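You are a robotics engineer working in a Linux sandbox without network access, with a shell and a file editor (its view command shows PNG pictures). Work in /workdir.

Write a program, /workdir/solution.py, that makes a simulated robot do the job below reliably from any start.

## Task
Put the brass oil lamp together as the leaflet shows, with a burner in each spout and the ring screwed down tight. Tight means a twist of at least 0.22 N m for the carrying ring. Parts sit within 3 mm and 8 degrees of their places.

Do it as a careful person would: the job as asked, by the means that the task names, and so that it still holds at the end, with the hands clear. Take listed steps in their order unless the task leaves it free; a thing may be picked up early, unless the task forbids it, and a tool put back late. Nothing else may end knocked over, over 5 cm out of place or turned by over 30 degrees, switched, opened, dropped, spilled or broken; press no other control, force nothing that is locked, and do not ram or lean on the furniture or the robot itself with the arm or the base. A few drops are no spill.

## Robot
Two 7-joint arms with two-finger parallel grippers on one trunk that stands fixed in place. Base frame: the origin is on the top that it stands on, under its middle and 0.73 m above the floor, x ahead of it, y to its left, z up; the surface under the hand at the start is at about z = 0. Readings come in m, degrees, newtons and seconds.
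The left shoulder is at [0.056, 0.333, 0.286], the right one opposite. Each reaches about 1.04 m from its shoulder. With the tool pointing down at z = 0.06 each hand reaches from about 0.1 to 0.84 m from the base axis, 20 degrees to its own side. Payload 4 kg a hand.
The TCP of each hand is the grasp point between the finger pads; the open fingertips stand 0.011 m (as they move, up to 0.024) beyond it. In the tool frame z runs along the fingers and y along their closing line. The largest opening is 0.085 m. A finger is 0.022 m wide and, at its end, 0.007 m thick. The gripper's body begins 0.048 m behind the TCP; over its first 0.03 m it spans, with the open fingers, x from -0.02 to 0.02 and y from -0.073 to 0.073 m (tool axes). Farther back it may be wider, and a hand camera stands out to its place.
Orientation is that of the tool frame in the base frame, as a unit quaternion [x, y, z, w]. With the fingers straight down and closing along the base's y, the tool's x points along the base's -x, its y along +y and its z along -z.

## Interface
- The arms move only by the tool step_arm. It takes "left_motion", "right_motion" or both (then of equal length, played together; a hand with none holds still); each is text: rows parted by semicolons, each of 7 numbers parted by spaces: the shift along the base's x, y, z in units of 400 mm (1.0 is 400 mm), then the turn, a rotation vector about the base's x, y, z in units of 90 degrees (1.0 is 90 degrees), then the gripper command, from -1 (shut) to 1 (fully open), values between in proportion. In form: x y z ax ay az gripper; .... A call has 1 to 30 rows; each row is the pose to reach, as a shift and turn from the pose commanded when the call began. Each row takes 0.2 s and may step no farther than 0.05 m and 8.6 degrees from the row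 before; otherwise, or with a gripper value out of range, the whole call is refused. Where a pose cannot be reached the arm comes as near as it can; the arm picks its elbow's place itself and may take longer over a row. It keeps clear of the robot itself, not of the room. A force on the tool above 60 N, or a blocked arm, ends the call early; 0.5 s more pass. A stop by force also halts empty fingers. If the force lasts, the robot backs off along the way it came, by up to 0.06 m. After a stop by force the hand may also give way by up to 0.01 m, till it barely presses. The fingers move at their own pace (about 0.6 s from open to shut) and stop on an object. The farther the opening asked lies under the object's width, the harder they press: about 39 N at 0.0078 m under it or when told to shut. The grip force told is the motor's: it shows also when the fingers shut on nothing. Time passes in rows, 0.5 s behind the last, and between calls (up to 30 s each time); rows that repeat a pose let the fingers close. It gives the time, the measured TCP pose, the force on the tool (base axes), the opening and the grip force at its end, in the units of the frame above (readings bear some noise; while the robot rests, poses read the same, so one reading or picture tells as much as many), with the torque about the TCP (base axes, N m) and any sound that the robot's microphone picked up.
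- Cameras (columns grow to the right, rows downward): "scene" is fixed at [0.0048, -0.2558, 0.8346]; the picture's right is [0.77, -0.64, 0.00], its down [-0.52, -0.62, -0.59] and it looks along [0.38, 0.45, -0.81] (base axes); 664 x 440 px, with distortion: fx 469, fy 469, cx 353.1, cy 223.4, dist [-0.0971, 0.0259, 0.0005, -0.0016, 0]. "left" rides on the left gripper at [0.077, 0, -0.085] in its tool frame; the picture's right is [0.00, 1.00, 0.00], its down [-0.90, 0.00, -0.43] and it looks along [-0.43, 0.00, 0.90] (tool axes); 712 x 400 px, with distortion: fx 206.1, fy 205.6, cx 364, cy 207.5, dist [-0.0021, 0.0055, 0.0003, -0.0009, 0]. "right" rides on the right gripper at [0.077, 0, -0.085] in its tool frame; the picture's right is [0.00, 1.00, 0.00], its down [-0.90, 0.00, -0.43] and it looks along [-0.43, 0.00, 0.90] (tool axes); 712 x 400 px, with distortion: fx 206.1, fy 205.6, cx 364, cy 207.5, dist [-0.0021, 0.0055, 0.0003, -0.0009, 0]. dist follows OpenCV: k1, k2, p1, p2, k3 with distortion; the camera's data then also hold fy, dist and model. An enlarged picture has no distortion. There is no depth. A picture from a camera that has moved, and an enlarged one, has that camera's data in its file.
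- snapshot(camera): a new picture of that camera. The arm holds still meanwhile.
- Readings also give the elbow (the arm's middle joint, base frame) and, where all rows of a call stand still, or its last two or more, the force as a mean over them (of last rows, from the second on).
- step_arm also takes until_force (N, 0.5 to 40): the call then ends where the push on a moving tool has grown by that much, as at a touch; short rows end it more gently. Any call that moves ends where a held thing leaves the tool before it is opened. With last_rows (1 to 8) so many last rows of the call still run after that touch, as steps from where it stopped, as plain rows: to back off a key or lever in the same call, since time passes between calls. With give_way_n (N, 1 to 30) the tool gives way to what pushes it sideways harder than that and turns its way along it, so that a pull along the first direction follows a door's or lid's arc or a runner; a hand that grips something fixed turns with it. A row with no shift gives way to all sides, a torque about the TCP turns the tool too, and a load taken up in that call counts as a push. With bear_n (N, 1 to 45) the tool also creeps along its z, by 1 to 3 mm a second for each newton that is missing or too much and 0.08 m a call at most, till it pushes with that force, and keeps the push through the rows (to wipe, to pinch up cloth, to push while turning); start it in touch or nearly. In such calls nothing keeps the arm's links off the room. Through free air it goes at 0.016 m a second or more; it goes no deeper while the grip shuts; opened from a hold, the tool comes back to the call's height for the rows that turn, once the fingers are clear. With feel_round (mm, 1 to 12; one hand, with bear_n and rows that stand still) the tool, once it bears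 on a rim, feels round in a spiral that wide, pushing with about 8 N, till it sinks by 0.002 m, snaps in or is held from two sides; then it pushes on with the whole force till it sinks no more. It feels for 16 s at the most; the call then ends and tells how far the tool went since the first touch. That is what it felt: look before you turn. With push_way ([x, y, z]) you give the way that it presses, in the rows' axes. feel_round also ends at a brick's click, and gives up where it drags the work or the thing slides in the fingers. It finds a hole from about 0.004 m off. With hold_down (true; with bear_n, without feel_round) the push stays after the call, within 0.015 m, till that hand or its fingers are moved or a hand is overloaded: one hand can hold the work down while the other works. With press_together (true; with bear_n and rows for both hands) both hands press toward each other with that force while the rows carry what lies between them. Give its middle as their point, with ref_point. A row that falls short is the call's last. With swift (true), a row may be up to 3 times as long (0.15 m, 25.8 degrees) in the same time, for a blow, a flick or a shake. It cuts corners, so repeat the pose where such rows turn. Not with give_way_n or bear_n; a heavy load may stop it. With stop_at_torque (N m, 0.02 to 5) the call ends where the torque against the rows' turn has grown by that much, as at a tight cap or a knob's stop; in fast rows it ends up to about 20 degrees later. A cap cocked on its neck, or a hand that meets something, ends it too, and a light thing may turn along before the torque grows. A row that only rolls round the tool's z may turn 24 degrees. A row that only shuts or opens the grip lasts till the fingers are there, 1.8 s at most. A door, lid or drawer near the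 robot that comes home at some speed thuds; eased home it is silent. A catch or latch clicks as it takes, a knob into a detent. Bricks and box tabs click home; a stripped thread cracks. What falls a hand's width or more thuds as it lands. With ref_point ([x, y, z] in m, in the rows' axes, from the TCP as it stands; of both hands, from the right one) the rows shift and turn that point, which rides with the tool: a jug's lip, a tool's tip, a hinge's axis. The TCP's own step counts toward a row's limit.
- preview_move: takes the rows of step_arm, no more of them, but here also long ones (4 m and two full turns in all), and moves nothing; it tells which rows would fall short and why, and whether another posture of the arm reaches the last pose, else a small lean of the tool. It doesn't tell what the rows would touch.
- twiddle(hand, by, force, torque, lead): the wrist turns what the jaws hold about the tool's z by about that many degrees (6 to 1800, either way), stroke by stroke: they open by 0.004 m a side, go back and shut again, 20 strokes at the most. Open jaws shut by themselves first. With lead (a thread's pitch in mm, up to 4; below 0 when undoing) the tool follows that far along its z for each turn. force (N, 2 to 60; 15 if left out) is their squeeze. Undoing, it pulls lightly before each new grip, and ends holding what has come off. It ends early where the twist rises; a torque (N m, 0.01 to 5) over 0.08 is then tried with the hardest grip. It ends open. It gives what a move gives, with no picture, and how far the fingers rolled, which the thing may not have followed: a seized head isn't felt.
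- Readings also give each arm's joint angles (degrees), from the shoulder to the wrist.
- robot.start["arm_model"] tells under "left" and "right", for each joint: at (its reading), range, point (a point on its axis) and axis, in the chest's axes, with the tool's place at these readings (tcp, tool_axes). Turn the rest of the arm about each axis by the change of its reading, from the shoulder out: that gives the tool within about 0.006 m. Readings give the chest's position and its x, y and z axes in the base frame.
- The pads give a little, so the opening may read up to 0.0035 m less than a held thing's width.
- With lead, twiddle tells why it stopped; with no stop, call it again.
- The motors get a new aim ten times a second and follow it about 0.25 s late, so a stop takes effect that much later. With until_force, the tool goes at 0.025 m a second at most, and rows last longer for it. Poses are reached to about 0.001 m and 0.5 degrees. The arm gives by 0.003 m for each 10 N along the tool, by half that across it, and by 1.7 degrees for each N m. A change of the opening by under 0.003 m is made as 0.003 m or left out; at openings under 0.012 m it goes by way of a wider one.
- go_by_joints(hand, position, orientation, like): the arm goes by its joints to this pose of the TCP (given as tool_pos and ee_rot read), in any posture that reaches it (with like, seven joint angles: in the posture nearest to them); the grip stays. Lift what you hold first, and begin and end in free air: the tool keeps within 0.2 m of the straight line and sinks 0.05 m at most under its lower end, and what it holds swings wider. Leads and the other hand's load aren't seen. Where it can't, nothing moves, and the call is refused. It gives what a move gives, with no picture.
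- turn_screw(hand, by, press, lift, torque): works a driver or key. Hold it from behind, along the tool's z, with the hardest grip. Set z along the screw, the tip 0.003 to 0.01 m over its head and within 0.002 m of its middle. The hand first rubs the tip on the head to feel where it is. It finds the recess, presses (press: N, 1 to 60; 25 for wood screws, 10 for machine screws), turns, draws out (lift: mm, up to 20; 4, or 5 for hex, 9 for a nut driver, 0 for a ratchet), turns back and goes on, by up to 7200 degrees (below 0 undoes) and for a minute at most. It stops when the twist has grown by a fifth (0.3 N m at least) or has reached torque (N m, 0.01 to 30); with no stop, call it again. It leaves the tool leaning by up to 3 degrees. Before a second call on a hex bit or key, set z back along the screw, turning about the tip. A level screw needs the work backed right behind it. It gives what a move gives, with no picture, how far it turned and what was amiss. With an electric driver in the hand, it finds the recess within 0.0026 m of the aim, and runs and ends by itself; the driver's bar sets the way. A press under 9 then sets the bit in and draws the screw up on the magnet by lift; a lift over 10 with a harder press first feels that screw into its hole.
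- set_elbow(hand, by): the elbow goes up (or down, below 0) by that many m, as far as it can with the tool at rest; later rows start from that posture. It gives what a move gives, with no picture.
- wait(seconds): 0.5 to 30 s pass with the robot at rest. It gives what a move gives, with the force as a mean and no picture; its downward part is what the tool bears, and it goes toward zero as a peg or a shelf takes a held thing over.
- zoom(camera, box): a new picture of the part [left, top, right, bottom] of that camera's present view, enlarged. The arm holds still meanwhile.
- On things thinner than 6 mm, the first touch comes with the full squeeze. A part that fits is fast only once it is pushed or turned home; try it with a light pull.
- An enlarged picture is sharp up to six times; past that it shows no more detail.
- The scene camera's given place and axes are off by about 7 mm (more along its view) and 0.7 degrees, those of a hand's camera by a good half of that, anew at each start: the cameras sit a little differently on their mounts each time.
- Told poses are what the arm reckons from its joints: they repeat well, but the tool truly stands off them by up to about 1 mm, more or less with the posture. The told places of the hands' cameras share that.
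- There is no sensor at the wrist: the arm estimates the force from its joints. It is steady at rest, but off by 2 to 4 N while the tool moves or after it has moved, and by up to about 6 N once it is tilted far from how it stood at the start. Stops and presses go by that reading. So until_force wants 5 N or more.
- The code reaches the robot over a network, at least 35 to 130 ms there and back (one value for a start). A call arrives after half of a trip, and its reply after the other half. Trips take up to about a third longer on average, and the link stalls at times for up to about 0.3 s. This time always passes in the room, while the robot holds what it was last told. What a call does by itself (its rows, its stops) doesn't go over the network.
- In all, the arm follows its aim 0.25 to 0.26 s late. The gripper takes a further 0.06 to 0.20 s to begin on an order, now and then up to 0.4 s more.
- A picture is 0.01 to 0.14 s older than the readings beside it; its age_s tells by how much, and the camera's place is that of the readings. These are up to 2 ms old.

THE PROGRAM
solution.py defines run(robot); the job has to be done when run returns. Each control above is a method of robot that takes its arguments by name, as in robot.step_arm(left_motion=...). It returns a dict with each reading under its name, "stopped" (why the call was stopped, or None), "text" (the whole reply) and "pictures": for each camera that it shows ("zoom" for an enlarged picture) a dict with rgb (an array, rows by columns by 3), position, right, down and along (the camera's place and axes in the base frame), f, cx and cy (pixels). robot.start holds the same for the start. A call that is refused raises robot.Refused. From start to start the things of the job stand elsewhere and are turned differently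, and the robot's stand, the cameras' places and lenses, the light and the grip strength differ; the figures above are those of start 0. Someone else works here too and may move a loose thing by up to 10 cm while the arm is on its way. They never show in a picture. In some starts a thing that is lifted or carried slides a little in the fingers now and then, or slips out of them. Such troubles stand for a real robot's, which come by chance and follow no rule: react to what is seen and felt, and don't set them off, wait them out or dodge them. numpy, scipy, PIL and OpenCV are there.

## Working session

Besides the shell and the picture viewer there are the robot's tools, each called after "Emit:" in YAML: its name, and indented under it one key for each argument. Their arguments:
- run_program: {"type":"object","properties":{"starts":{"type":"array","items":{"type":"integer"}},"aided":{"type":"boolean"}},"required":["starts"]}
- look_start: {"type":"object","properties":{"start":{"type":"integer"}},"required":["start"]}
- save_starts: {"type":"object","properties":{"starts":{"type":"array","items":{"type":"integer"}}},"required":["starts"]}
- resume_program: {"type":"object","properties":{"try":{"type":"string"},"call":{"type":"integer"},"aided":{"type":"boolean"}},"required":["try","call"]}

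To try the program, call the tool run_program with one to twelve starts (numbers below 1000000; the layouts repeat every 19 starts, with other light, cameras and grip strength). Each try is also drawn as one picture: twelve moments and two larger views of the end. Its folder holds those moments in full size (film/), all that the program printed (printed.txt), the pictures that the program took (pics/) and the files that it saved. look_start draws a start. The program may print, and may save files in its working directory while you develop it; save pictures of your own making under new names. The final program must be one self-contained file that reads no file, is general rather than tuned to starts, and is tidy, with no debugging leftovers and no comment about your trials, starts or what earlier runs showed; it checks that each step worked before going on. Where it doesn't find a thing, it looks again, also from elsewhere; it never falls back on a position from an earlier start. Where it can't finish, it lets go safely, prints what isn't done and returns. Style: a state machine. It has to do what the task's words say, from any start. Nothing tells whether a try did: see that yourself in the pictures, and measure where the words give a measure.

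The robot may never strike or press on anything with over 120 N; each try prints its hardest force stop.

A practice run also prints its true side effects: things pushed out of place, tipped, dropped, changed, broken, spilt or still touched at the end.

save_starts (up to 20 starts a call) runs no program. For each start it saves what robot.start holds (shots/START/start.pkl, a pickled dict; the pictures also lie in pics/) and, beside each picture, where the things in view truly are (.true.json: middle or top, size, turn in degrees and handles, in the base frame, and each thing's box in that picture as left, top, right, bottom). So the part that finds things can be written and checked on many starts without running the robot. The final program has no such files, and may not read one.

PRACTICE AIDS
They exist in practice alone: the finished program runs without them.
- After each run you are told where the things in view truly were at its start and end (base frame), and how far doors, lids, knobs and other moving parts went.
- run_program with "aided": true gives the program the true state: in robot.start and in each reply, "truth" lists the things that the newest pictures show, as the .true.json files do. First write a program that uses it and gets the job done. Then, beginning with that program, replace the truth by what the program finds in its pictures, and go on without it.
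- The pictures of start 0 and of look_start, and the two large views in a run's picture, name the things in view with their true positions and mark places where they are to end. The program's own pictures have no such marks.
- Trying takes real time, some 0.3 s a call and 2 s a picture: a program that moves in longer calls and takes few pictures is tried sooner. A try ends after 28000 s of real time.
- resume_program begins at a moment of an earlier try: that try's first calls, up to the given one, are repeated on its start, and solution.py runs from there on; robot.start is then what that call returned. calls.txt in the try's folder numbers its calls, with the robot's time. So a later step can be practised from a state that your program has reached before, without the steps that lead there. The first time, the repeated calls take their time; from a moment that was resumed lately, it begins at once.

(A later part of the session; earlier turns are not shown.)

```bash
            try:
                state = getattr(self, state.name.lower())()
            except (Trouble, self.cell.robot.Refused) as trouble:
                log("TROUBLE", trouble)
                self.troubles.append(f"{state.name.lower()}: {trouble}")
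                state = State.RECOVER if len(self.troubles) < MOST_TROUBLES else State.GIVE_UP

    def clear(self):
        self.cell.park_both()
        return State.SURVEY

    def survey(self):
        self.cell.survey(self.lamp_touched)
        return State.CHOOSE

    def choose(self):
        """Takes the leaflet's next step; of the burners, the one that lies most awkwardly."""
        if not self.cell.unmounted():
            return State.CHECK
        model = self.cell.unmounted()[0]
        parts = [body for body in self.cell.loose if body.model is model]
        if not parts:
            raise Trouble(f"no {model.name} is to be seen")
        self.part = max(parts, key=lambda body: tilt_of(body.pose) + 60 * len(self.troubles) * self.cell.rng.random())
        self.views = self.cell.inspect(self.part)
        return State.PLAN

    def plan(self):
        """Straight onto the lamp if one grip serves; otherwise to a free spot first, upright if possible."""
        cell, part = self.cell, self.part
        hand_costs = {hand: 0 if arm is cell.active else 1.5 for hand, arm in cell.arms.items()}
        seats = sorted(cell.seats(part.model), key=lambda seat: -seat.pose[0, 3])
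        spots = cell.free_spots(part)
        as_it_lies = pose((0, 0, part.pose[2, 3] - part.lowest), part.pose[:3, :3])
        ways = [([SCREW_HOLD] if part.model is RING else HOLDS[part.model], seats),
                (HOLDS[part.model], [Seat(pose(spot)) for spot in spots]),
                (HOLDS[part.model], [Seat(shifted(as_it_lies, spot)) for spot in spots])]
        for k, (holds, seats) in enumerate(ways):
            self.move = plan_move(part, holds, seats, cell.obstacles(), hand_costs, cell.rng)
            if self.move:
                self.onto_lamp = k == 0
                log("plan", part.model.name, k, self.move.hand, "%.1f" % self.move.cost, self.move.seat.pose[:3, 3] * 1e3)
                return State.PICK
        raise Trouble(f"no way to grip the {part.model.name}")

    def pick(self):
        cell, part, hold = self.cell, self.part, self.move.hold
        arm = self.arm = cell.use(self.move.hand)
        arm.set_opening(hold.width * MM + 2 * PLAY)

        def behind(distance):
            return part.pose @ self.move.grip @ pose((0, 0, -distance))

        planned = Body(part.model, part.pose)
        arm.travel(behind(STAND_OFF), strain_along(arm.hand, np.array([behind(STAND_OFF), behind(0)])))
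        for nearer in (0.03, 0.012):
            self.views.append(arm.look(part.middle, part.model.radius + 0.008))
            cell.follow(part, self.views)
            if misfit(part, planned) > 3 * MM:
                return State.PLAN
            arm.move(behind(nearer))
        stopped = arm.follow([*line(arm.tool, behind(0), 2.5 * MM), behind(0)], until_force=TOUCH)
        log("   at grip", fmt(inverse(behind(0)) @ arm.tool), arm.reading("contact_force"))
        if not stopped:
            arm.set_opening(0)
        width = arm.reading("width")
        log("   shut", width, arm.reading("gripper_force"), arm.reading("contact_force"), fmt(inverse(behind(0)) @ arm.tool))
        if stopped or not -5 * MM < width - hold.width * MM < 2 * MM:
            arm.set_opening(hold.width * MM + 2 * PLAY)
            arm.slide(behind(STAND_OFF))
            raise Trouble(f"the fingers did not get round the {part.model.name}")
        cell.loose.remove(part)
        arm.held, arm.held_width = Body(part.model, inverse(self.move.grip)), width
        start = arm.tool
        arm.follow([shifted(start, UP * rise * MM) for rise in (2, 5, 10, 18, 30, 45, 55, 60, 60, 60)])
        self.see_load()
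        return State.AIM

    def see_load(self):
        """Measures how the part sits between the fingers."""
        arm = self.arm
        load, tool = arm.load, arm.tool
        view = arm.look(load.middle, load.model.radius + 0.008, 0.01 * MM)
        view.blockers.pop()
        pinch = tool @ pose((0, 0, 0.012))
        slips = [np.eye(4)] + [pose(self.cell.rng.normal(size=3) * (4 * MM, 0, 4 * MM)) @ turn("y", self.cell.rng.normal() * 15)
                               for _ in range(30)]
        guesses = [Body(load.model, pinch @ slip @ inverse(pinch) @ load.pose) for slip in slips]
        seen, agrees = best_fit([view], guesses, 3 * MM, IN_HAND, frame=pinch, enough=0.75)
        log("   in hand", load.model.name, "%.2f" % agrees, fmt(inverse(pinch) @ seen.pose @ inverse(load.pose) @ pinch), arm.reading("width"))
        if agrees < 0.5:
            raise Trouble(f"the {load.model.name} is not to be made out between the fingers")
        arm.held.pose = inverse(tool) @ seen.pose

    def tool_above_seat(self, height):
        return shifted(self.move.seat.pose @ inverse(self.arm.held.pose), UP * height)

    def aim(self):
        """Carries the part above its seat, and measures the lamp and the part from there."""
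        cell, arm, seat = self.cell, self.arm, self.move.seat
        hover = self.tool_above_seat(seat.entry + HOVER)
        sides = [shifted(hover, side * unit(np.cross(np.cross(UP, hover[:3, 1]), UP)) + UP * 0.01) for side in (0.035, -0.035)]
        sides = [side for side in sides if clearance(side[None], arm.balls(), cell.obstacles())[0] > 0.012 and self.onto_lamp]
        stands = [*sides, hover]
        arm.travel(stands[0], strain_along(arm.hand, np.array([hover, self.tool_above_seat(0)])))
        if self.onto_lamp:
            target, views = cell.mounted[0] if self.part.model is BURNER else cell.foot, []
            for stand in stands:
                if stand is not stands[0]:
                    arm.move(stand)
                views.append(arm.look(seat.pose[:3, 3] + UP * (seat.entry - 0.02), 0.07))
            seat.pose = cell.follow(target, views, leeway((3, 3, 1), (0.01, 0.01, 3))) @ seat.pose
        self.see_load()
        return State.INSERT

    def lower(self, height, step, aside=(0, 0, 0)):
        """Goes down until the part is that high above its seat or touches; gives its height then."""
        self.arm.slide(shifted(self.tool_above_seat(height), aside), step, until_force=TOUCH)
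        reached = self.arm.load.pose[2, 3] - self.move.seat.pose[2, 3]
        log("   lower", "%.1f -> %.1f" % (height * 1e3, reached * 1e3), (self.arm.load.pose - self.move.seat.pose)[:2, 3] * 1e3, self.arm.reading("contact_force"), self.arm.reading("ft_torque"))
        return reached

    def insert(self):
        arm, entry = self.arm, self.move.seat.entry
        self.lamp_touched |= self.onto_lamp
        if self.part.model is RING and self.onto_lamp:
            return State.SCREW
        aside = np.zeros(3)
        if entry:
            for aside in PECKS:
                arm.home_in(shifted(self.tool_above_seat(entry + 3 * MM), aside))
                if self.lower(entry - 6 * MM, 1 * MM, aside) < entry - 4 * MM:
                    break
                arm.slide(shifted(arm.tool, UP * 5 * MM))
            else:
                raise Trouble(f"the {self.part.model.name} did not find its way in")
        if self.lower(4 * MM, 4 * MM, aside) > 7 * MM or self.lower(-4 * MM, 1 * MM, aside) > 2.5 * MM:
            raise Trouble(f"the {self.part.model.name} stuck above its seat")
        return State.RELEASE

    def release(self):
        cell, arm, part, seat = self.cell, self.arm, self.part, self.move.seat
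        arm.follow([shifted(arm.tool, UP * 1.5 * MM)] * 2)
        arm.held, part.pose = None, seat.pose
        arm.set_opening(self.move.hold.width * MM + 2 * RELEASE)
        (cell.mounted if self.onto_lamp else cell.loose).append(part)
        start = arm.tool
        arm.follow([start @ pose((0, 0, -back * MM)) for back in (3, 8, 16, 28, 42, 54, 60, 60, 60, 60)])
        if self.onto_lamp:
            view = arm.look(part.middle, part.model.radius + 0.008)
            seen, agrees = fit_pose([view], part, 3 * MM, SEAT_SLACK, cell.obstacles(part))
            log("   seated", part.model.name, "%.2f" % agrees, (seen.pose - part.pose)[:3, 3] * 1e3, "%.1f deg" % apart(seen.pose, part.pose)[1])
            if agrees < 0.5 or apart(seen.pose, part.pose)[0] > 2.5 * MM:
                raise Trouble(f"the {part.model.name} does not sit right")
            part.pose = part.pose @ turn("z", yaw_of(inverse(part.pose) @ seen.pose))
        return State.CHOOSE

    def screw(self):
        return State.DONE

    def check(self):
        return State.DONE

    def recover(self):
        return State.DONE

    def give_up(self):
        return State.DONE


PECKS = [np.zeros(3)] + [radius * MM * np.array([np.cos(angle), np.sin(angle), 0])
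                         for radius, count in ((1.7, 6), (3.3, 11)) for angle in np.arange(count) * 2 * np.pi / count]
E
python3 - <<'E'
s=open('/workdir/src/m1_geometry.py').read()
s=s.replace("from dataclasses import dataclass\n","from dataclasses import dataclass\nfrom enum import Enum\n")
open('/workdir/src/m1_geometry.py','w').write(s)
s=open('/workdir/src/m2_models.py').read()
s=s.replace("SPOUT_REACH, SPOUT_TOP = 66.5, 34\n","")
s=s.replace("FOOT, FONT, BURNER, DOME, SHADE, RING = M.values()\n",'''FOOT, FONT, BURNER, DOME, SHADE, RING = M.values()

# Each part's height on the foot (a burner's: on the font), and how far it slides on to get there, in m.
ROD_TOP, SPOUT_REACH = 0.222, 0.0665
STACK = {part: (height, ROD_TOP - height) for part, height in ((FONT, 0.1), (DOME, 0.146), (SHADE, 0.186), (RING, 0.21))}
STACK[BURNER] = (0.024, 0.01)
''')
s+='''ROOM = Model("room", [bar((0, 0, -300), (0, 0, 0), 170)], gap=50 * MM)
'''
open('/workdir/src/m2_models.py','w').write(s)
s=open('/workdir/src/m3_vision.py').read()
s=s.replace("def best_fit(views, guesses, reach, slack=None, others=(), frame=None):","def best_fit(views, guesses, reach, slack=None, others=(), frame=None, enough=SURE):").replace("""        fits.append(fit_pose(views, guess, reach, slack, others, frame))
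        if fits[-1][1] > SURE:""","""        fits.append(fit_pose(views, guess, reach, slack, others, frame))
        if fits[-1][1] > enough:""")
open('/workdir/src/m3_vision.py','w').write(s)
E
cat > src/m9_dev.py <<'E'


import pickle, sys, time, traceback, glob, io, os
np.set_printoptions(precision=2, suppress=True, linewidth=200)
PICS, TAG, CELL, T0, CALLS, MARKS = [], [""], [], time.time(), [0], {}
def log(*a): print("%6.1f %4d %3d" % (CELL[0].readings["time_s"] if CELL else 0, time.time() - T0, CALLS[0]), *a, flush=True)
def fmt(T):
    s = step_of(T); return "%s mm %s deg" % (s[:3] * 1e3, np.degrees(s[3:]))
def record(arm, picture):
    jpg = cv2.imencode(".jpg", picture["rgb"], [cv2.IMWRITE_JPEG_QUALITY, 96, cv2.IMWRITE_JPEG_SAMPLING_FACTOR, cv2.IMWRITE_JPEG_SAMPLING_FACTOR_444])[1]
    PICS.append(dict(picture, rgb=jpg, hand=arm.hand, tool=arm.tool, width=float(arm.reading("width")), truth=arm.cell.readings.get("truth"),
                     name=TAG[0], mount=arm.mount, cast=arm.cast, time=arm.cell.readings["time_s"], held=arm.held and (arm.held.model.name, arm.load.pose),
                     bodies=[(b.model.name, b.pose.copy()) for b in arm.cell.obstacles()]))
MODELS = {m.name: m for m in [*M.values(), BURNER_BOARD, PEGGED_BOARD, LEAFLET]}
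class Saver(pickle.Pickler):
    def persistent_id(self, o):
        if isinstance(o, Model): return o.name
        if isinstance(o, View): return "view"
        if CELL and o is CELL[0].robot: return "robot"
        if CELL and o is CELL[0].readings: return "readings"
        if isinstance(o, type) and o.__name__ in ("Job", "Cell", "Arm", "Body", "Plan", "Seat", "Hold"): return "class " + o.__name__
class Loader(pickle.Unpickler):
    robot = None
    def persistent_load(self, k):
        if k.startswith("class "): return globals()[k[6:]]
        return {"view": None, "robot": self.robot, "readings": dict(self.robot.start) if self.robot else {}}.get(k, MODELS.get(k))
def checkpoint(job, state):
    f = io.BytesIO(); Saver(f).dump(job)
    r = job.cell.readings
    MARKS[CALLS[0], state.name] = (f.getvalue(), r["time_s"], {k: v for k, v in r.items() if k not in ("pictures", "truth", "text")})
def restore(blob, robot=None):
    l = Loader(io.BytesIO(blob)); l.robot = robot; return l.load()
class Counted:
    def __init__(self, robot): self._r = robot; self.start = robot.start; self.Refused = robot.Refused
    def __getattr__(self, k):
        def call(**a):
            CALLS[0] += 1; return getattr(self._r, k)(**a)
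        return call
def developed(work):
    def run(robot):
        sys.stdout = open("log.txt", "w", buffering=1)
        robot = Counted(robot); job, state = Job(robot), State.CLEAR
        try:
            if robot.start["time_s"] > 0:
                name, CALLS[0], state = open("/workdir/resume.txt").read().split(); CALLS[0] = int(CALLS[0])
                blob, t, r = pickle.load(open(f"/workdir/runs/{name}/marks.pkl", "rb"))[CALLS[0], state]
                job, state = restore(blob, robot), State[state]; job.views = []
                for k, v in Job(robot).__dict__.items(): job.__dict__.setdefault(k, v)
                job.cell.readings = {**r, **robot.start}; print("resumed", name, t, robot.start["time_s"])
            CELL.append(job.cell); work(job, state)
            print("end t=%d mounted=%d tight=%s troubles=%s" % (job.cell.readings["time_s"], len(job.cell.mounted), job.tight, job.troubles), file=sys.__stdout__)
        except Exception: traceback.print_exc(file=sys.stdout); print("CRASH", traceback.format_exc()[-300:], file=sys.__stdout__)
        finally:
            pickle.dump(PICS, open("views.pkl", "wb")); pickle.dump(MARKS, open("marks.pkl", "wb"))
    return run
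E
cat > src/main_dev.py <<'E'

@developed
def run(job, state):
    job.run(state)
E
./build.sh; python3 - <<'E'
from dev import *
import time
for run in RUNS:
    V=load(run);bodies=[Body(MODELS[n],T) for n,T in V[-1]['bodies'] if n in MODELS]
    class R: start={}
    c=Cell(R);c.furniture=bodies[:3];c.foot=bodies[3];c.loose=bodies[4:]
    j=Job(R);j.cell=c;print(run)
    for m in LEAFLET_ORDER:
        j.part=[b for b in c.loose if b.model is m][0];t=time.time();print(' ',m.name,j.part.middle*1e3,round(tilt_of(j.part.pose)))
        try: j.plan()
        except Trouble as e: print(e);continue
        if not j.onto_lamp: j.part.pose=j.move.seat.pose;j.plan()
        c.loose.remove(j.part);j.part.pose=j.move.seat.pose;c.mounted.append(j.part);c.active=c.arms[j.move.hand];print('  %.1fs'%(time.time()-t))
E
```

```text
017_start0
  font [315.28 382.2   40.37] 1
   0.0    2   0    grip font 52 cost 2.2 right gap 3.9 [-25.18   1.     9.76  -1.92 189.31 320.89] cover 0.97
   0.0    2   0 plan font 0 right 2.2 [395.5  140.29 101.13]
  2.7s
  burner [339.3   -8.25  23.78] 2
   0.0    4   0    grip burner 16 cost 0.6 right gap 4.3 [ -0.97   0.     4.74   0.52 173.91 148.54] cover 0.76
   0.0    4   0 plan burner 0 right 0.6 [447.1   98.34 125.13]
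  1.9s
  burner [339.46 -60.17  24.05] 0
   0.0    6   0    grip burner 16 cost 0.4 right gap 4.4 [ -0.16   1.     5.07   0.24 144.45 183.36] cover 0.79
   0.0    6   0 plan burner 0 right 0.4 [437.45 191.89 125.13]
  2.0s
  burner [386.64  26.32  18.57] 1
   0.0    9   0    grip burner 16 cost 1.0 right gap 4.2 [  5.6    1.     4.9   -7.73 172.41 228.08] cover 0.78
   0.0    9   0 plan burner 0 right 1.0 [353.55  88.69 125.13]
  2.2s
  burner [165.5  -33.43  19.8 ] 2
   0.0   10   0    grip burner 16 cost 0.5 right gap 4.3 [ -8.57   0.     5.16  -0.49 327.16 180.32] cover 0.80
   0.0   10   0 plan burner 0 right 0.5 [343.9  182.24 125.13]
  1.8s
  dome [502.93 406.63  38.83] 3
   0.0   13   0    grip dome 24 cost 1.4 right gap 4.4 [-31.04   0.     7.32  -0.83  18.93  15.04] cover 0.95
   0.0   13   0 plan dome 0 right 1.4 [395.5  140.29 147.13]
  2.3s
  shade holder [395.08 -90.29  39.56] 0
   0.0   15   0    grip shade holder 26 cost 0.7 right gap 4.1 [ 1.96  0.    7.11  0.23 25.3  27.85] cover 0.74
   0.0   15   0 plan shade holder 0 right 0.7 [395.5  140.29 187.13]
  2.4s
  ring [ 300.94 -157.33   12.71] 84
   0.0   17   0    grip ring 8 cost 377.3 right gap -42.4 [  0.     0.    -1.33   0.   220.34 315.49] cover 0.36
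   0.0   18   0    grip ring 42 cost 23.5 right gap -0.6 [ 58.     0.     0.25 -10.    95.75 182.19] cover 0.33
   0.0   19   0    grip ring 42 cost 30.2 right gap -1.6 [ 29.34   1.     1.37  10.68 193.92 342.46] cover 0.35
   0.0   20   0    grip ring 42 cost 23.9 right gap 0.2 [ 62.62   0.    -0.5  -10.   104.45 160.65] cover 0.25
   0.0   21   0    grip ring 42 cost 25.0 right gap -0.4 [ 60.87   0.     0.16  -9.95 222.57 269.3 ] cover 0.32
   0.0   22   0    grip ring 63 cost 359.6 right gap -43.1 [ 50.25   1.     4.29   7.44 143.27 195.67] cover 0.85
   0.0   24   0    grip ring 63 cost 360.0 left gap -43.1 [-120.67    1.      3.93    6.22   74.91  139.31] cover 0.82
   0.0   25   0    grip ring 63 cost 359.5 right gap -43.1 [-130.58    0.      3.43   -7.77   26.07  181.28] cover 0.78
   0.0   26   0    grip ring 63 cost 359.7 right gap -43.1 [-130.43    1.      4.66    7.96  -13.     10.64] cover 0.77
   0.0   27   0    grip ring 8 cost 146.3 right gap -17.0 [ 61.92   0.     9.59   3.86  28.79 316.44] cover 0.73
   0.0   29   0    grip ring 8 cost 146.5 right gap -17.1 [-61.31   1.     9.4    2.99 161.72 327.16] cover 0.76
   0.0   30   0    grip ring 8 cost 146.1 right gap -17.1 [61.28  0.    9.25  0.94 17.84 93.99] cover 0.77
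   0.0   31   0    grip ring 8 cost 146.2 left gap -17.1 [-61.73   1.     9.08   1.62 154.88  84.  ] cover 0.77
   0.0   32   0    grip ring 42 cost 23.4 left gap 1.2 [ 83.53   1.    -1.47  -1.81 185.61 153.53] cover 0.17
   0.0   33   0    grip ring 42 cost 22.2 left gap 1.0 [-83.43   1.    -1.17  -3.95 297.47  55.03] cover 0.20
   0.0   34   0    grip ring 42 cost 21.9 left gap 1.0 [-83.63   1.    -1.19  -4.53 308.48 191.05] cover 0.20
   0.0   36   0    grip ring 42 cost 28.7 right gap 5.6 [-61.01   0.   -10.61   2.07  59.45  36.8 ] cover 0.00
   0.0   37   0    grip ring 63 cost 5.0 right gap 3.5 [-129.15    0.      3.86   -7.37  327.11  306.  ] cover 0.84
   0.0   37   0 plan ring 2 right 5.0 [ 420.   -240.     10.01]
   0.0   38   0    grip ring 8 cost 347.5 right gap -42.1 [  0.     1.    -1.24   0.   287.57 124.28] cover 0.37
   0.0   39   0    grip ring 42 cost 21.1 right gap 0.9 [ 60.13   0.    -0.88 -10.4  168.81 206.16] cover 0.19
   0.0   40   0    grip ring 42 cost 26.5 right gap -0.5 [ 68.42   0.    -0.09  -6.56 159.29 158.5 ] cover 0.31
   0.0   41   0    grip ring 42 cost 20.9 right gap -0.3 [ 59.84   0.     0.35  -9.77 101.88 320.08] cover 0.35
   0.0   42   0    grip ring 42 cost 21.7 right gap -0.5 [-54.23   1.     0.4   -9.71 309.25 133.25] cover 0.35
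   0.0   43   0    grip ring 63 cost 357.9 right gap -43.1 [ 62.22   0.     5.22  -1.94 101.99 184.56] cover 0.94
   0.0   44   0    grip ring 63 cost 357.8 right gap -43.1 [-118.23    0.      5.33    0.02  274.5   163.54] cover 0.94
   0.0   45   0    grip ring 63 cost 357.8 right gap -43.1 [-118.37    0.      5.15    0.34   44.91  132.52] cover 0.93
   0.0   46   0    grip ring 63 cost 357.8 right gap -43.1 [-118.49    0.      5.35   -0.11  328.07  154.15] cover 0.95
   0.0   47   0    grip ring 8 cost 90.5 right gap -4.9 [ 72.53   0.     0.34   4.03 301.64 281.05] cover 0.36
   0.0   48   0    grip ring 8 cost 90.2 right gap -4.9 [-72.4    1.     0.19   3.93 173.55 265.84] cover 0.35
   0.0   49   0    grip ring 8 cost 90.6 right gap -5.2 [-70.52   1.     0.26   3.52 165.71  59.39] cover 0.36
   0.0   50   0    grip ring 8 cost 90.7 right gap -5.0 [-71.36   1.     0.12   3.64 183.25 229.13] cover 0.34
   0.0   50   0 plan ring 1 right 21.1 [ 420. -260.    0.]
  35.2s
017_start3
  font [249.29 415.35  25.52] 7
   0.0   53   0    grip font 52 cost 2.5 left gap 3.9 [-26.52   1.     8.73  -1.47   1.32 294.38] cover 0.93
   0.0   53   0 plan font 0 left 2.5 [337.36 121.64 100.59]
  2.7s
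  burner [214.73   7.51   8.01] 91
   0.0   55   0    grip burner 16 cost 14.9 right gap 1.4 [ 74.85   1.     2.74  -2.55 247.39   6.1 ] cover 0.82
   0.0   57   0    grip burner 16 cost 16.7 right gap 0.5 [ 60.46   1.     1.     4.18 242.57 124.59] cover 0.39
   0.0   59   0    grip burner 16 cost 20.6 left gap 1.5 [-76.9    1.     1.22   2.26  63.19  88.84] cover 0.41
   0.0   61   0    grip burner 16 cost 15.7 right gap 0.9 [ 60.05   0.     0.4   -4.29 242.55 224.36] cover 0.28
   0.0   63   0    grip burner 34 cost 88.8 left gap -5.3 [-85.73   0.     1.14  -0.39 174.36 178.48] cover 0.38
   0.0   64   0    grip burner 34 cost 87.7 left gap -5.2 [180.04   0.     2.57  -8.42 256.18  56.72] cover 0.86
   0.0   66   0    grip burner 34 cost 85.4 left gap -5.2 [ 88.17   1.     2.54   8.31 350.53  77.33] cover 0.85
   0.0   69   0    grip burner 34 cost 92.1 right gap -5.5 [ 76.97   0.     2.41  -1.88 371.58 176.47] cover 0.80
   0.0   69   0 plan burner 0 right 14.9 [397.93 149.08 124.59]
  15.4s
  burner [335.78  -2.6    7.81] 91
   0.0   70   0    grip burner 16 cost 57.4 right gap -2.0 [-80.75   0.     5.36   5.51 371.31 168.38] cover 0.82
   0.0   72   0    grip burner 16 cost 46.7 left gap -0.9 [-84.76   0.     4.18  -1.64 367.89 113.7 ] cover 1.00
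   0.0   74   0    grip burner 16 cost 94.3 right gap -9.0 [ 80.28   0.     1.56   7.15 158.44 307.06] cover 0.46
   0.0   76   0    grip burner 34 cost 117.4 right gap -5.1 [ 59.38   1.     2.87   8.6  318.23 148.35] cover 0.80
   0.0   78   0    grip burner 34 cost 119.5 left gap -5.0 [ -3.97   1.     2.98   8.48 370.82 142.97] cover 0.84
   0.0   80   0    grip burner 34 cost 120.0 right gap -5.2 [-95.76   1.     3.14   0.18 115.64 252.28] cover 1.00
   0.0   82   0    grip burner 16 cost 140.2 right gap -16.7 [-58.04   1.     9.3    1.14 332.16 152.61] cover 1.00
   0.0   83   0    grip burner 16 cost 87.2 right gap -9.5 [ 66.38   0.     1.48  -2.37 155.72 113.14] cover 0.50
   0.0   84   0    grip burner 16 cost 93.8 right gap -10.3 [ 70.01   0.     1.88   1.05 156.11 106.25] cover 0.59
   0.0   86   0    grip burner 16 cost 68.6 right gap -3.5 [ 68.35   0.    -7.32  -3.37 154.85 106.64] cover 0.00
   0.0   87   0    grip burner 34 cost 494.9 right gap -55.7 [179.94   0.     2.19  -7.11 193.03 319.84] cover 0.73
   0.0   89   0    grip burner 34 cost 493.8 right gap -55.7 [-181.02    0.      2.42   -5.66  199.52   62.09] cover 0.81
   0.0   90   0    grip burner 34 cost 493.6 right gap -55.7 [104.64   0.     2.81  -7.25 271.15 367.24] cover 0.94
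   0.0   91   0    grip burner 34 cost 493.4 right gap -55.7 [-83.52   0.     2.83  -5.9  103.2   -6.07] cover 0.94
   0.0   93   0    grip burner 16 cost 0.2 right gap 4.2 [ 92.89   1.     2.82   0.91 198.18 200.51] cover 0.94
   0.0   93   0 plan burner 2 right 0.2 [160.    40.     8.34]
   0.0   95   0    grip burner 16 cost 9.6 left gap 2.5 [ 39.22   1.     1.14   4.74 200.6  152.01] cover 0.45
   0.0   97   0    grip burner 16 cost 10.1 left gap 1.8 [-71.29   1.     1.36   2.44 380.16  90.53] cover 0.46
   0.0   99   0    grip burner 16 cost 7.8 left gap 2.5 [-47.69   1.     0.68  -4.65  20.33 176.84] cover 0.37
   0.0   99   0 plan burner 0 left 7.8 [276.79  94.19 124.59]
  30.1s
  burner [ 172.77 -127.67   23.3 ] 3
   0.0  101   0    grip burner 16 cost 0.4 left gap 4.4 [  0.12   1.     5.7    0.17 312.81  43.06] cover 0.84
   0.0  101   0 plan burner 0 left 0.4 [364.81  61.06 124.59]
  2.0s
  burner [ 291.28 -109.98   27.41] 3
   0.0  103   0    grip burner 16 cost 0.5 left gap 4.4 [  5.71   1.     5.1   -0.48  -9.82 240.46] cover 0.79
   0.0  103   0 plan burner 0 left 0.5 [309.91 182.21 124.59]
  2.1s
  dome [453.6  445.78  18.49] 107
   0.0  105   0    grip dome 24 cost 1.7 left gap 4.7 [ 63.17   0.     4.72  -0.01  76.48 344.76] cover 0.94
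   0.0  105   0 plan dome 0 left 1.7 [337.36 121.64 146.59]
  2.3s
  shade holder [ 372.59 -146.75   39.61] 0
   0.0  107   0    grip shade holder 26 cost 0.6 left gap 3.9 [  0.06   1.     7.89  -0.71 290.2  103.28] cover 0.79
   0.0  107   0 plan shade holder 0 left 0.6 [337.36 121.64 186.59]
  2.4s
  ring [ 282.51 -202.7    17.2 ] 77
   0.0  109   0    grip ring 8 cost 223.3 right gap -26.5 [  0.     1.    -1.44   0.   266.25 258.27] cover 0.35
   0.0  111   0    grip ring 42 cost 6.5 left gap 1.8 [-60.98   1.     0.88  -8.44  77.52  46.89] cover 0.42
   0.0  111   0 plan ring 1 left 6.5 [ 420. -300.    0.]
   0.0  112   0    grip ring 8 cost 1.8 right gap 3.7 [ -0.     0.    12.55   0.    16.61 349.88] cover 1.00
   0.0  112   0 plan ring 0 right 1.8 [337.36 121.64 210.59]
  4.8s
017_start4
  font [250.3  382.07  39.72] 0
   0.0  115   0    grip font 52 cost 2.1 right gap 4.0 [ 25.92   0.     9.03  -0.92 106.39  70.41] cover 0.94
   0.0  115   0 plan font 0 right 2.1 [311.53 101.58 101.4 ]
  2.9s
  burner [103.52 -75.32  16.52] 0
   0.0  117   0    grip burner 16 cost 1.1 right gap 4.3 [-16.62   0.     4.62  -5.81 146.81 179.89] cover 0.76
   0.0  117   0 plan burner 0 right 1.1 [374.18  79.28 125.4 ]
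  1.9s
  burner [287.72 -57.38  23.4 ] 5
   0.0  119   0    grip burner 16 cost 0.6 right gap 4.1 [ -5.52   0.     4.67  -0.43 228.53 306.  ] cover 0.76
   0.0  119   0 plan burner 0 right 0.6 [333.83 164.23 125.4 ]
  2.0s
  burner [ 317.24 -255.76   18.86] 2
   0.0  121   0    grip burner 16 cost 1.0 right gap 4.2 [-13.23   0.     4.35   1.94 232.96  98.61] cover 0.74
   0.0  121   0 plan burner 0 right 1.0 [289.23  38.93 125.4 ]
  1.8s
  burner [203.74 -20.29  21.15] 3
   0.0  123   0    grip burner 16 cost 0.4 right gap 4.3 [ -0.36   1.     5.82  -0.35 214.52 147.55] cover 0.85
   0.0  123   0 plan burner 0 right 0.4 [248.88 123.88 125.4 ]
  2.0s
  dome [420.22 310.    37.4 ] 2
   0.0  126   0    grip dome 24 cost 0.1 right gap 4.5 [-10.94   1.     9.21   0.27  56.97 127.87] cover 0.99
   0.0  126   0 plan dome 0 right 0.1 [311.53 101.58 147.4 ]
  2.5s
  shade holder [ 416.2  -230.41   21.11] 67
   0.0  128   0    grip shade holder 26 cost 123.2 right gap -14.2 [  5.39   1.    -2.06  -4.94  32.76 -52.54] cover 0.35
   0.0  129   0    grip shade holder 2 cost 2.8 right gap 4.3 [-29.52   1.     7.71   0.45 162.93 -66.46] cover 0.90
   0.0  129   0 plan shade holder 0 right 2.8 [311.53 101.58 187.4 ]
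  3.8s
  ring [ 284.04 -177.22   22.9 ] 98
   0.0  131   0    grip ring 8 cost 788.0 left gap -99.6 [ 0.    0.   38.45  0.   92.38  8.82] cover 0.35
   0.0  132   0    grip ring 42 cost 33.2 right gap -2.0 [-58.68   1.     0.24  -2.5  154.58 377.59] cover 0.34
   0.0  133   0    grip ring 42 cost 34.4 right gap -2.3 [-60.27   1.     0.33  -2.15  90.53 131.76] cover 0.35
   0.0  135   0    grip ring 42 cost 33.4 right gap -2.2 [ 58.92   0.     0.52  -7.59  48.34 160.73] cover 0.37
   0.0  136   0    grip ring 42 cost 29.5 right gap 5.2 [-61.     1.    -8.77  -2.65 171.97 322.21] cover 0.00
   0.0  137   0    grip ring 63 cost 375.4 right gap -43.1 [ 90.91   0.    -0.46  -1.67  60.8  334.95] cover 0.28
   0.0  138   0    grip ring 63 cost 374.8 right gap -43.1 [-89.72   0.    -0.78  -1.59 164.58 300.6 ] cover 0.25
   0.0  139   0    grip ring 63 cost 374.2 right gap -43.1 [-89.52   1.    -1.04  -0.95 227.54 313.26] cover 0.22
   0.0  140   0    grip ring 63 cost 374.6 right gap -43.1 [-89.77   1.    -0.92   2.69 157.66 294.13] cover 0.23
   0.0  141   0    grip ring 8 cost 449.6 right gap -52.7 [ 83.53   0.    13.36   1.83  21.22 261.77] cover 0.68
   0.0  143   0    grip ring 8 cost 449.7 right gap -52.7 [ 83.16   0.    22.18   1.58 361.54 253.29] cover 0.68
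   0.0  144   0    grip ring 8 cost 449.6 right gap -52.8 [ 83.15   0.    20.73   1.77 281.26  61.25] cover 0.68
   0.0  145   0    grip ring 8 cost 449.6 right gap -52.7 [-83.28   1.     9.85   0.83 152.29 228.17] cover 0.68
   0.0  147   0    grip ring 42 cost 9.6 left gap 0.9 [ 98.28   0.     2.4    9.58  36.07 113.25] cover 0.38
   0.0  148   0    grip ring 42 cost 9.6 right gap 1.0 [-98.79   1.     2.31   9.47 218.79 179.94] cover 0.40
   0.0  149   0    grip ring 42 cost 9.9 right gap 1.1 [97.65  0.    1.91  9.57 25.89 24.34] cover 0.35
   0.0  150   0    grip ring 42 cost 10.5 right gap 1.0 [-95.78   0.     1.59  -9.56 228.4  298.27] cover 0.33
   0.0  150   0 plan ring 2 left 9.6 [ 420.   -300.     12.61]
   0.0  152   0    grip ring 8 cost 897.1 left gap -114.3 [  0.     0.    38.22   0.   230.12 -19.95] cover 0.37
   0.0  153   0    grip ring 42 cost 7.0 left gap 3.3 [ 69.63   0.     0.35  -4.25 340.28 237.65] cover 0.36
   0.0  153   0 plan ring 1 left 7.0 [ 420. -300.    0.]
  23.9s
017_start16
  font [242.6   92.06  39.99] 1
   0.0  156   0    grip font 52 cost 2.1 right gap 3.9 [-25.84   1.     9.23  -1.48  61.45 241.16] cover 0.95
   0.0  156   0 plan font 0 right 2.1 [ 330.72 -111.86   99.77]
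  3.0s
  burner [ 329.85 -220.4    15.5 ] 0
   0.0  158   0    grip burner 16 cost 2.4 left gap 4.3 [10.34  1.    4.58 -5.18 80.12 53.44] cover 0.76
   0.0  158   0 plan burner 0 left 2.4 [ 388.98 -143.94  123.77]
  2.1s
  burner [ 287.35 -469.09   16.75] 0
   0.0  160   0    grip burner 16 cost 1.9 left gap 4.3 [ 29.94   0.     2.76   4.37 330.35 125.87] cover 0.62
   0.0  160   0 plan burner 0 left 1.9 [362.8  -53.61 123.77]
  1.8s
  burner [ 292.86 -258.23   25.2 ] 1
   0.0  162   0    grip burner 16 cost 0.3 left gap 4.4 [  0.16   0.     5.67  -0.11  31.69 159.08] cover 0.84
   0.0  162   0 plan burner 0 left 0.3 [ 298.65 -170.11  123.77]
  2.0s
  burner [ 155.07 -261.44   19.17] 1
   0.0  164   0    grip burner 16 cost 0.6 left gap 4.4 [  9.06   1.     4.83  -0.85  33.53 182.76] cover 0.77
   0.0  164   0 plan burner 0 left 0.6 [272.47 -79.78 123.77]
  1.8s
  dome [400.86 140.8   40.1 ] 3
   0.0  167   0    grip dome 24 cost 0.1 left gap 4.5 [  0.61   0.     8.84  -0.1  153.23  71.72] cover 0.98
   0.0  167   0 plan dome 0 left 0.1 [ 330.72 -111.86  145.77]
  2.5s
  shade holder [ 371.68 -328.35   39.05] 0
   0.0  169   0    grip shade holder 26 cost 1.2 left gap 4.0 [-16.08   0.     5.34  -1.52  23.91  57.99] cover 0.68
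   0.0  169   0 plan shade holder 0 left 1.2 [ 330.72 -111.86  185.77]
  2.4s
  ring [ 265.17 -360.12   49.99] 2
   0.0  171   0    grip ring 8 cost 4.7 left gap 3.2 [ -0.     1.    21.69   0.   327.69  67.6 ] cover 1.00
   0.0  171   0 plan ring 0 left 4.7 [ 330.72 -111.86  209.77]
  1.8s
```

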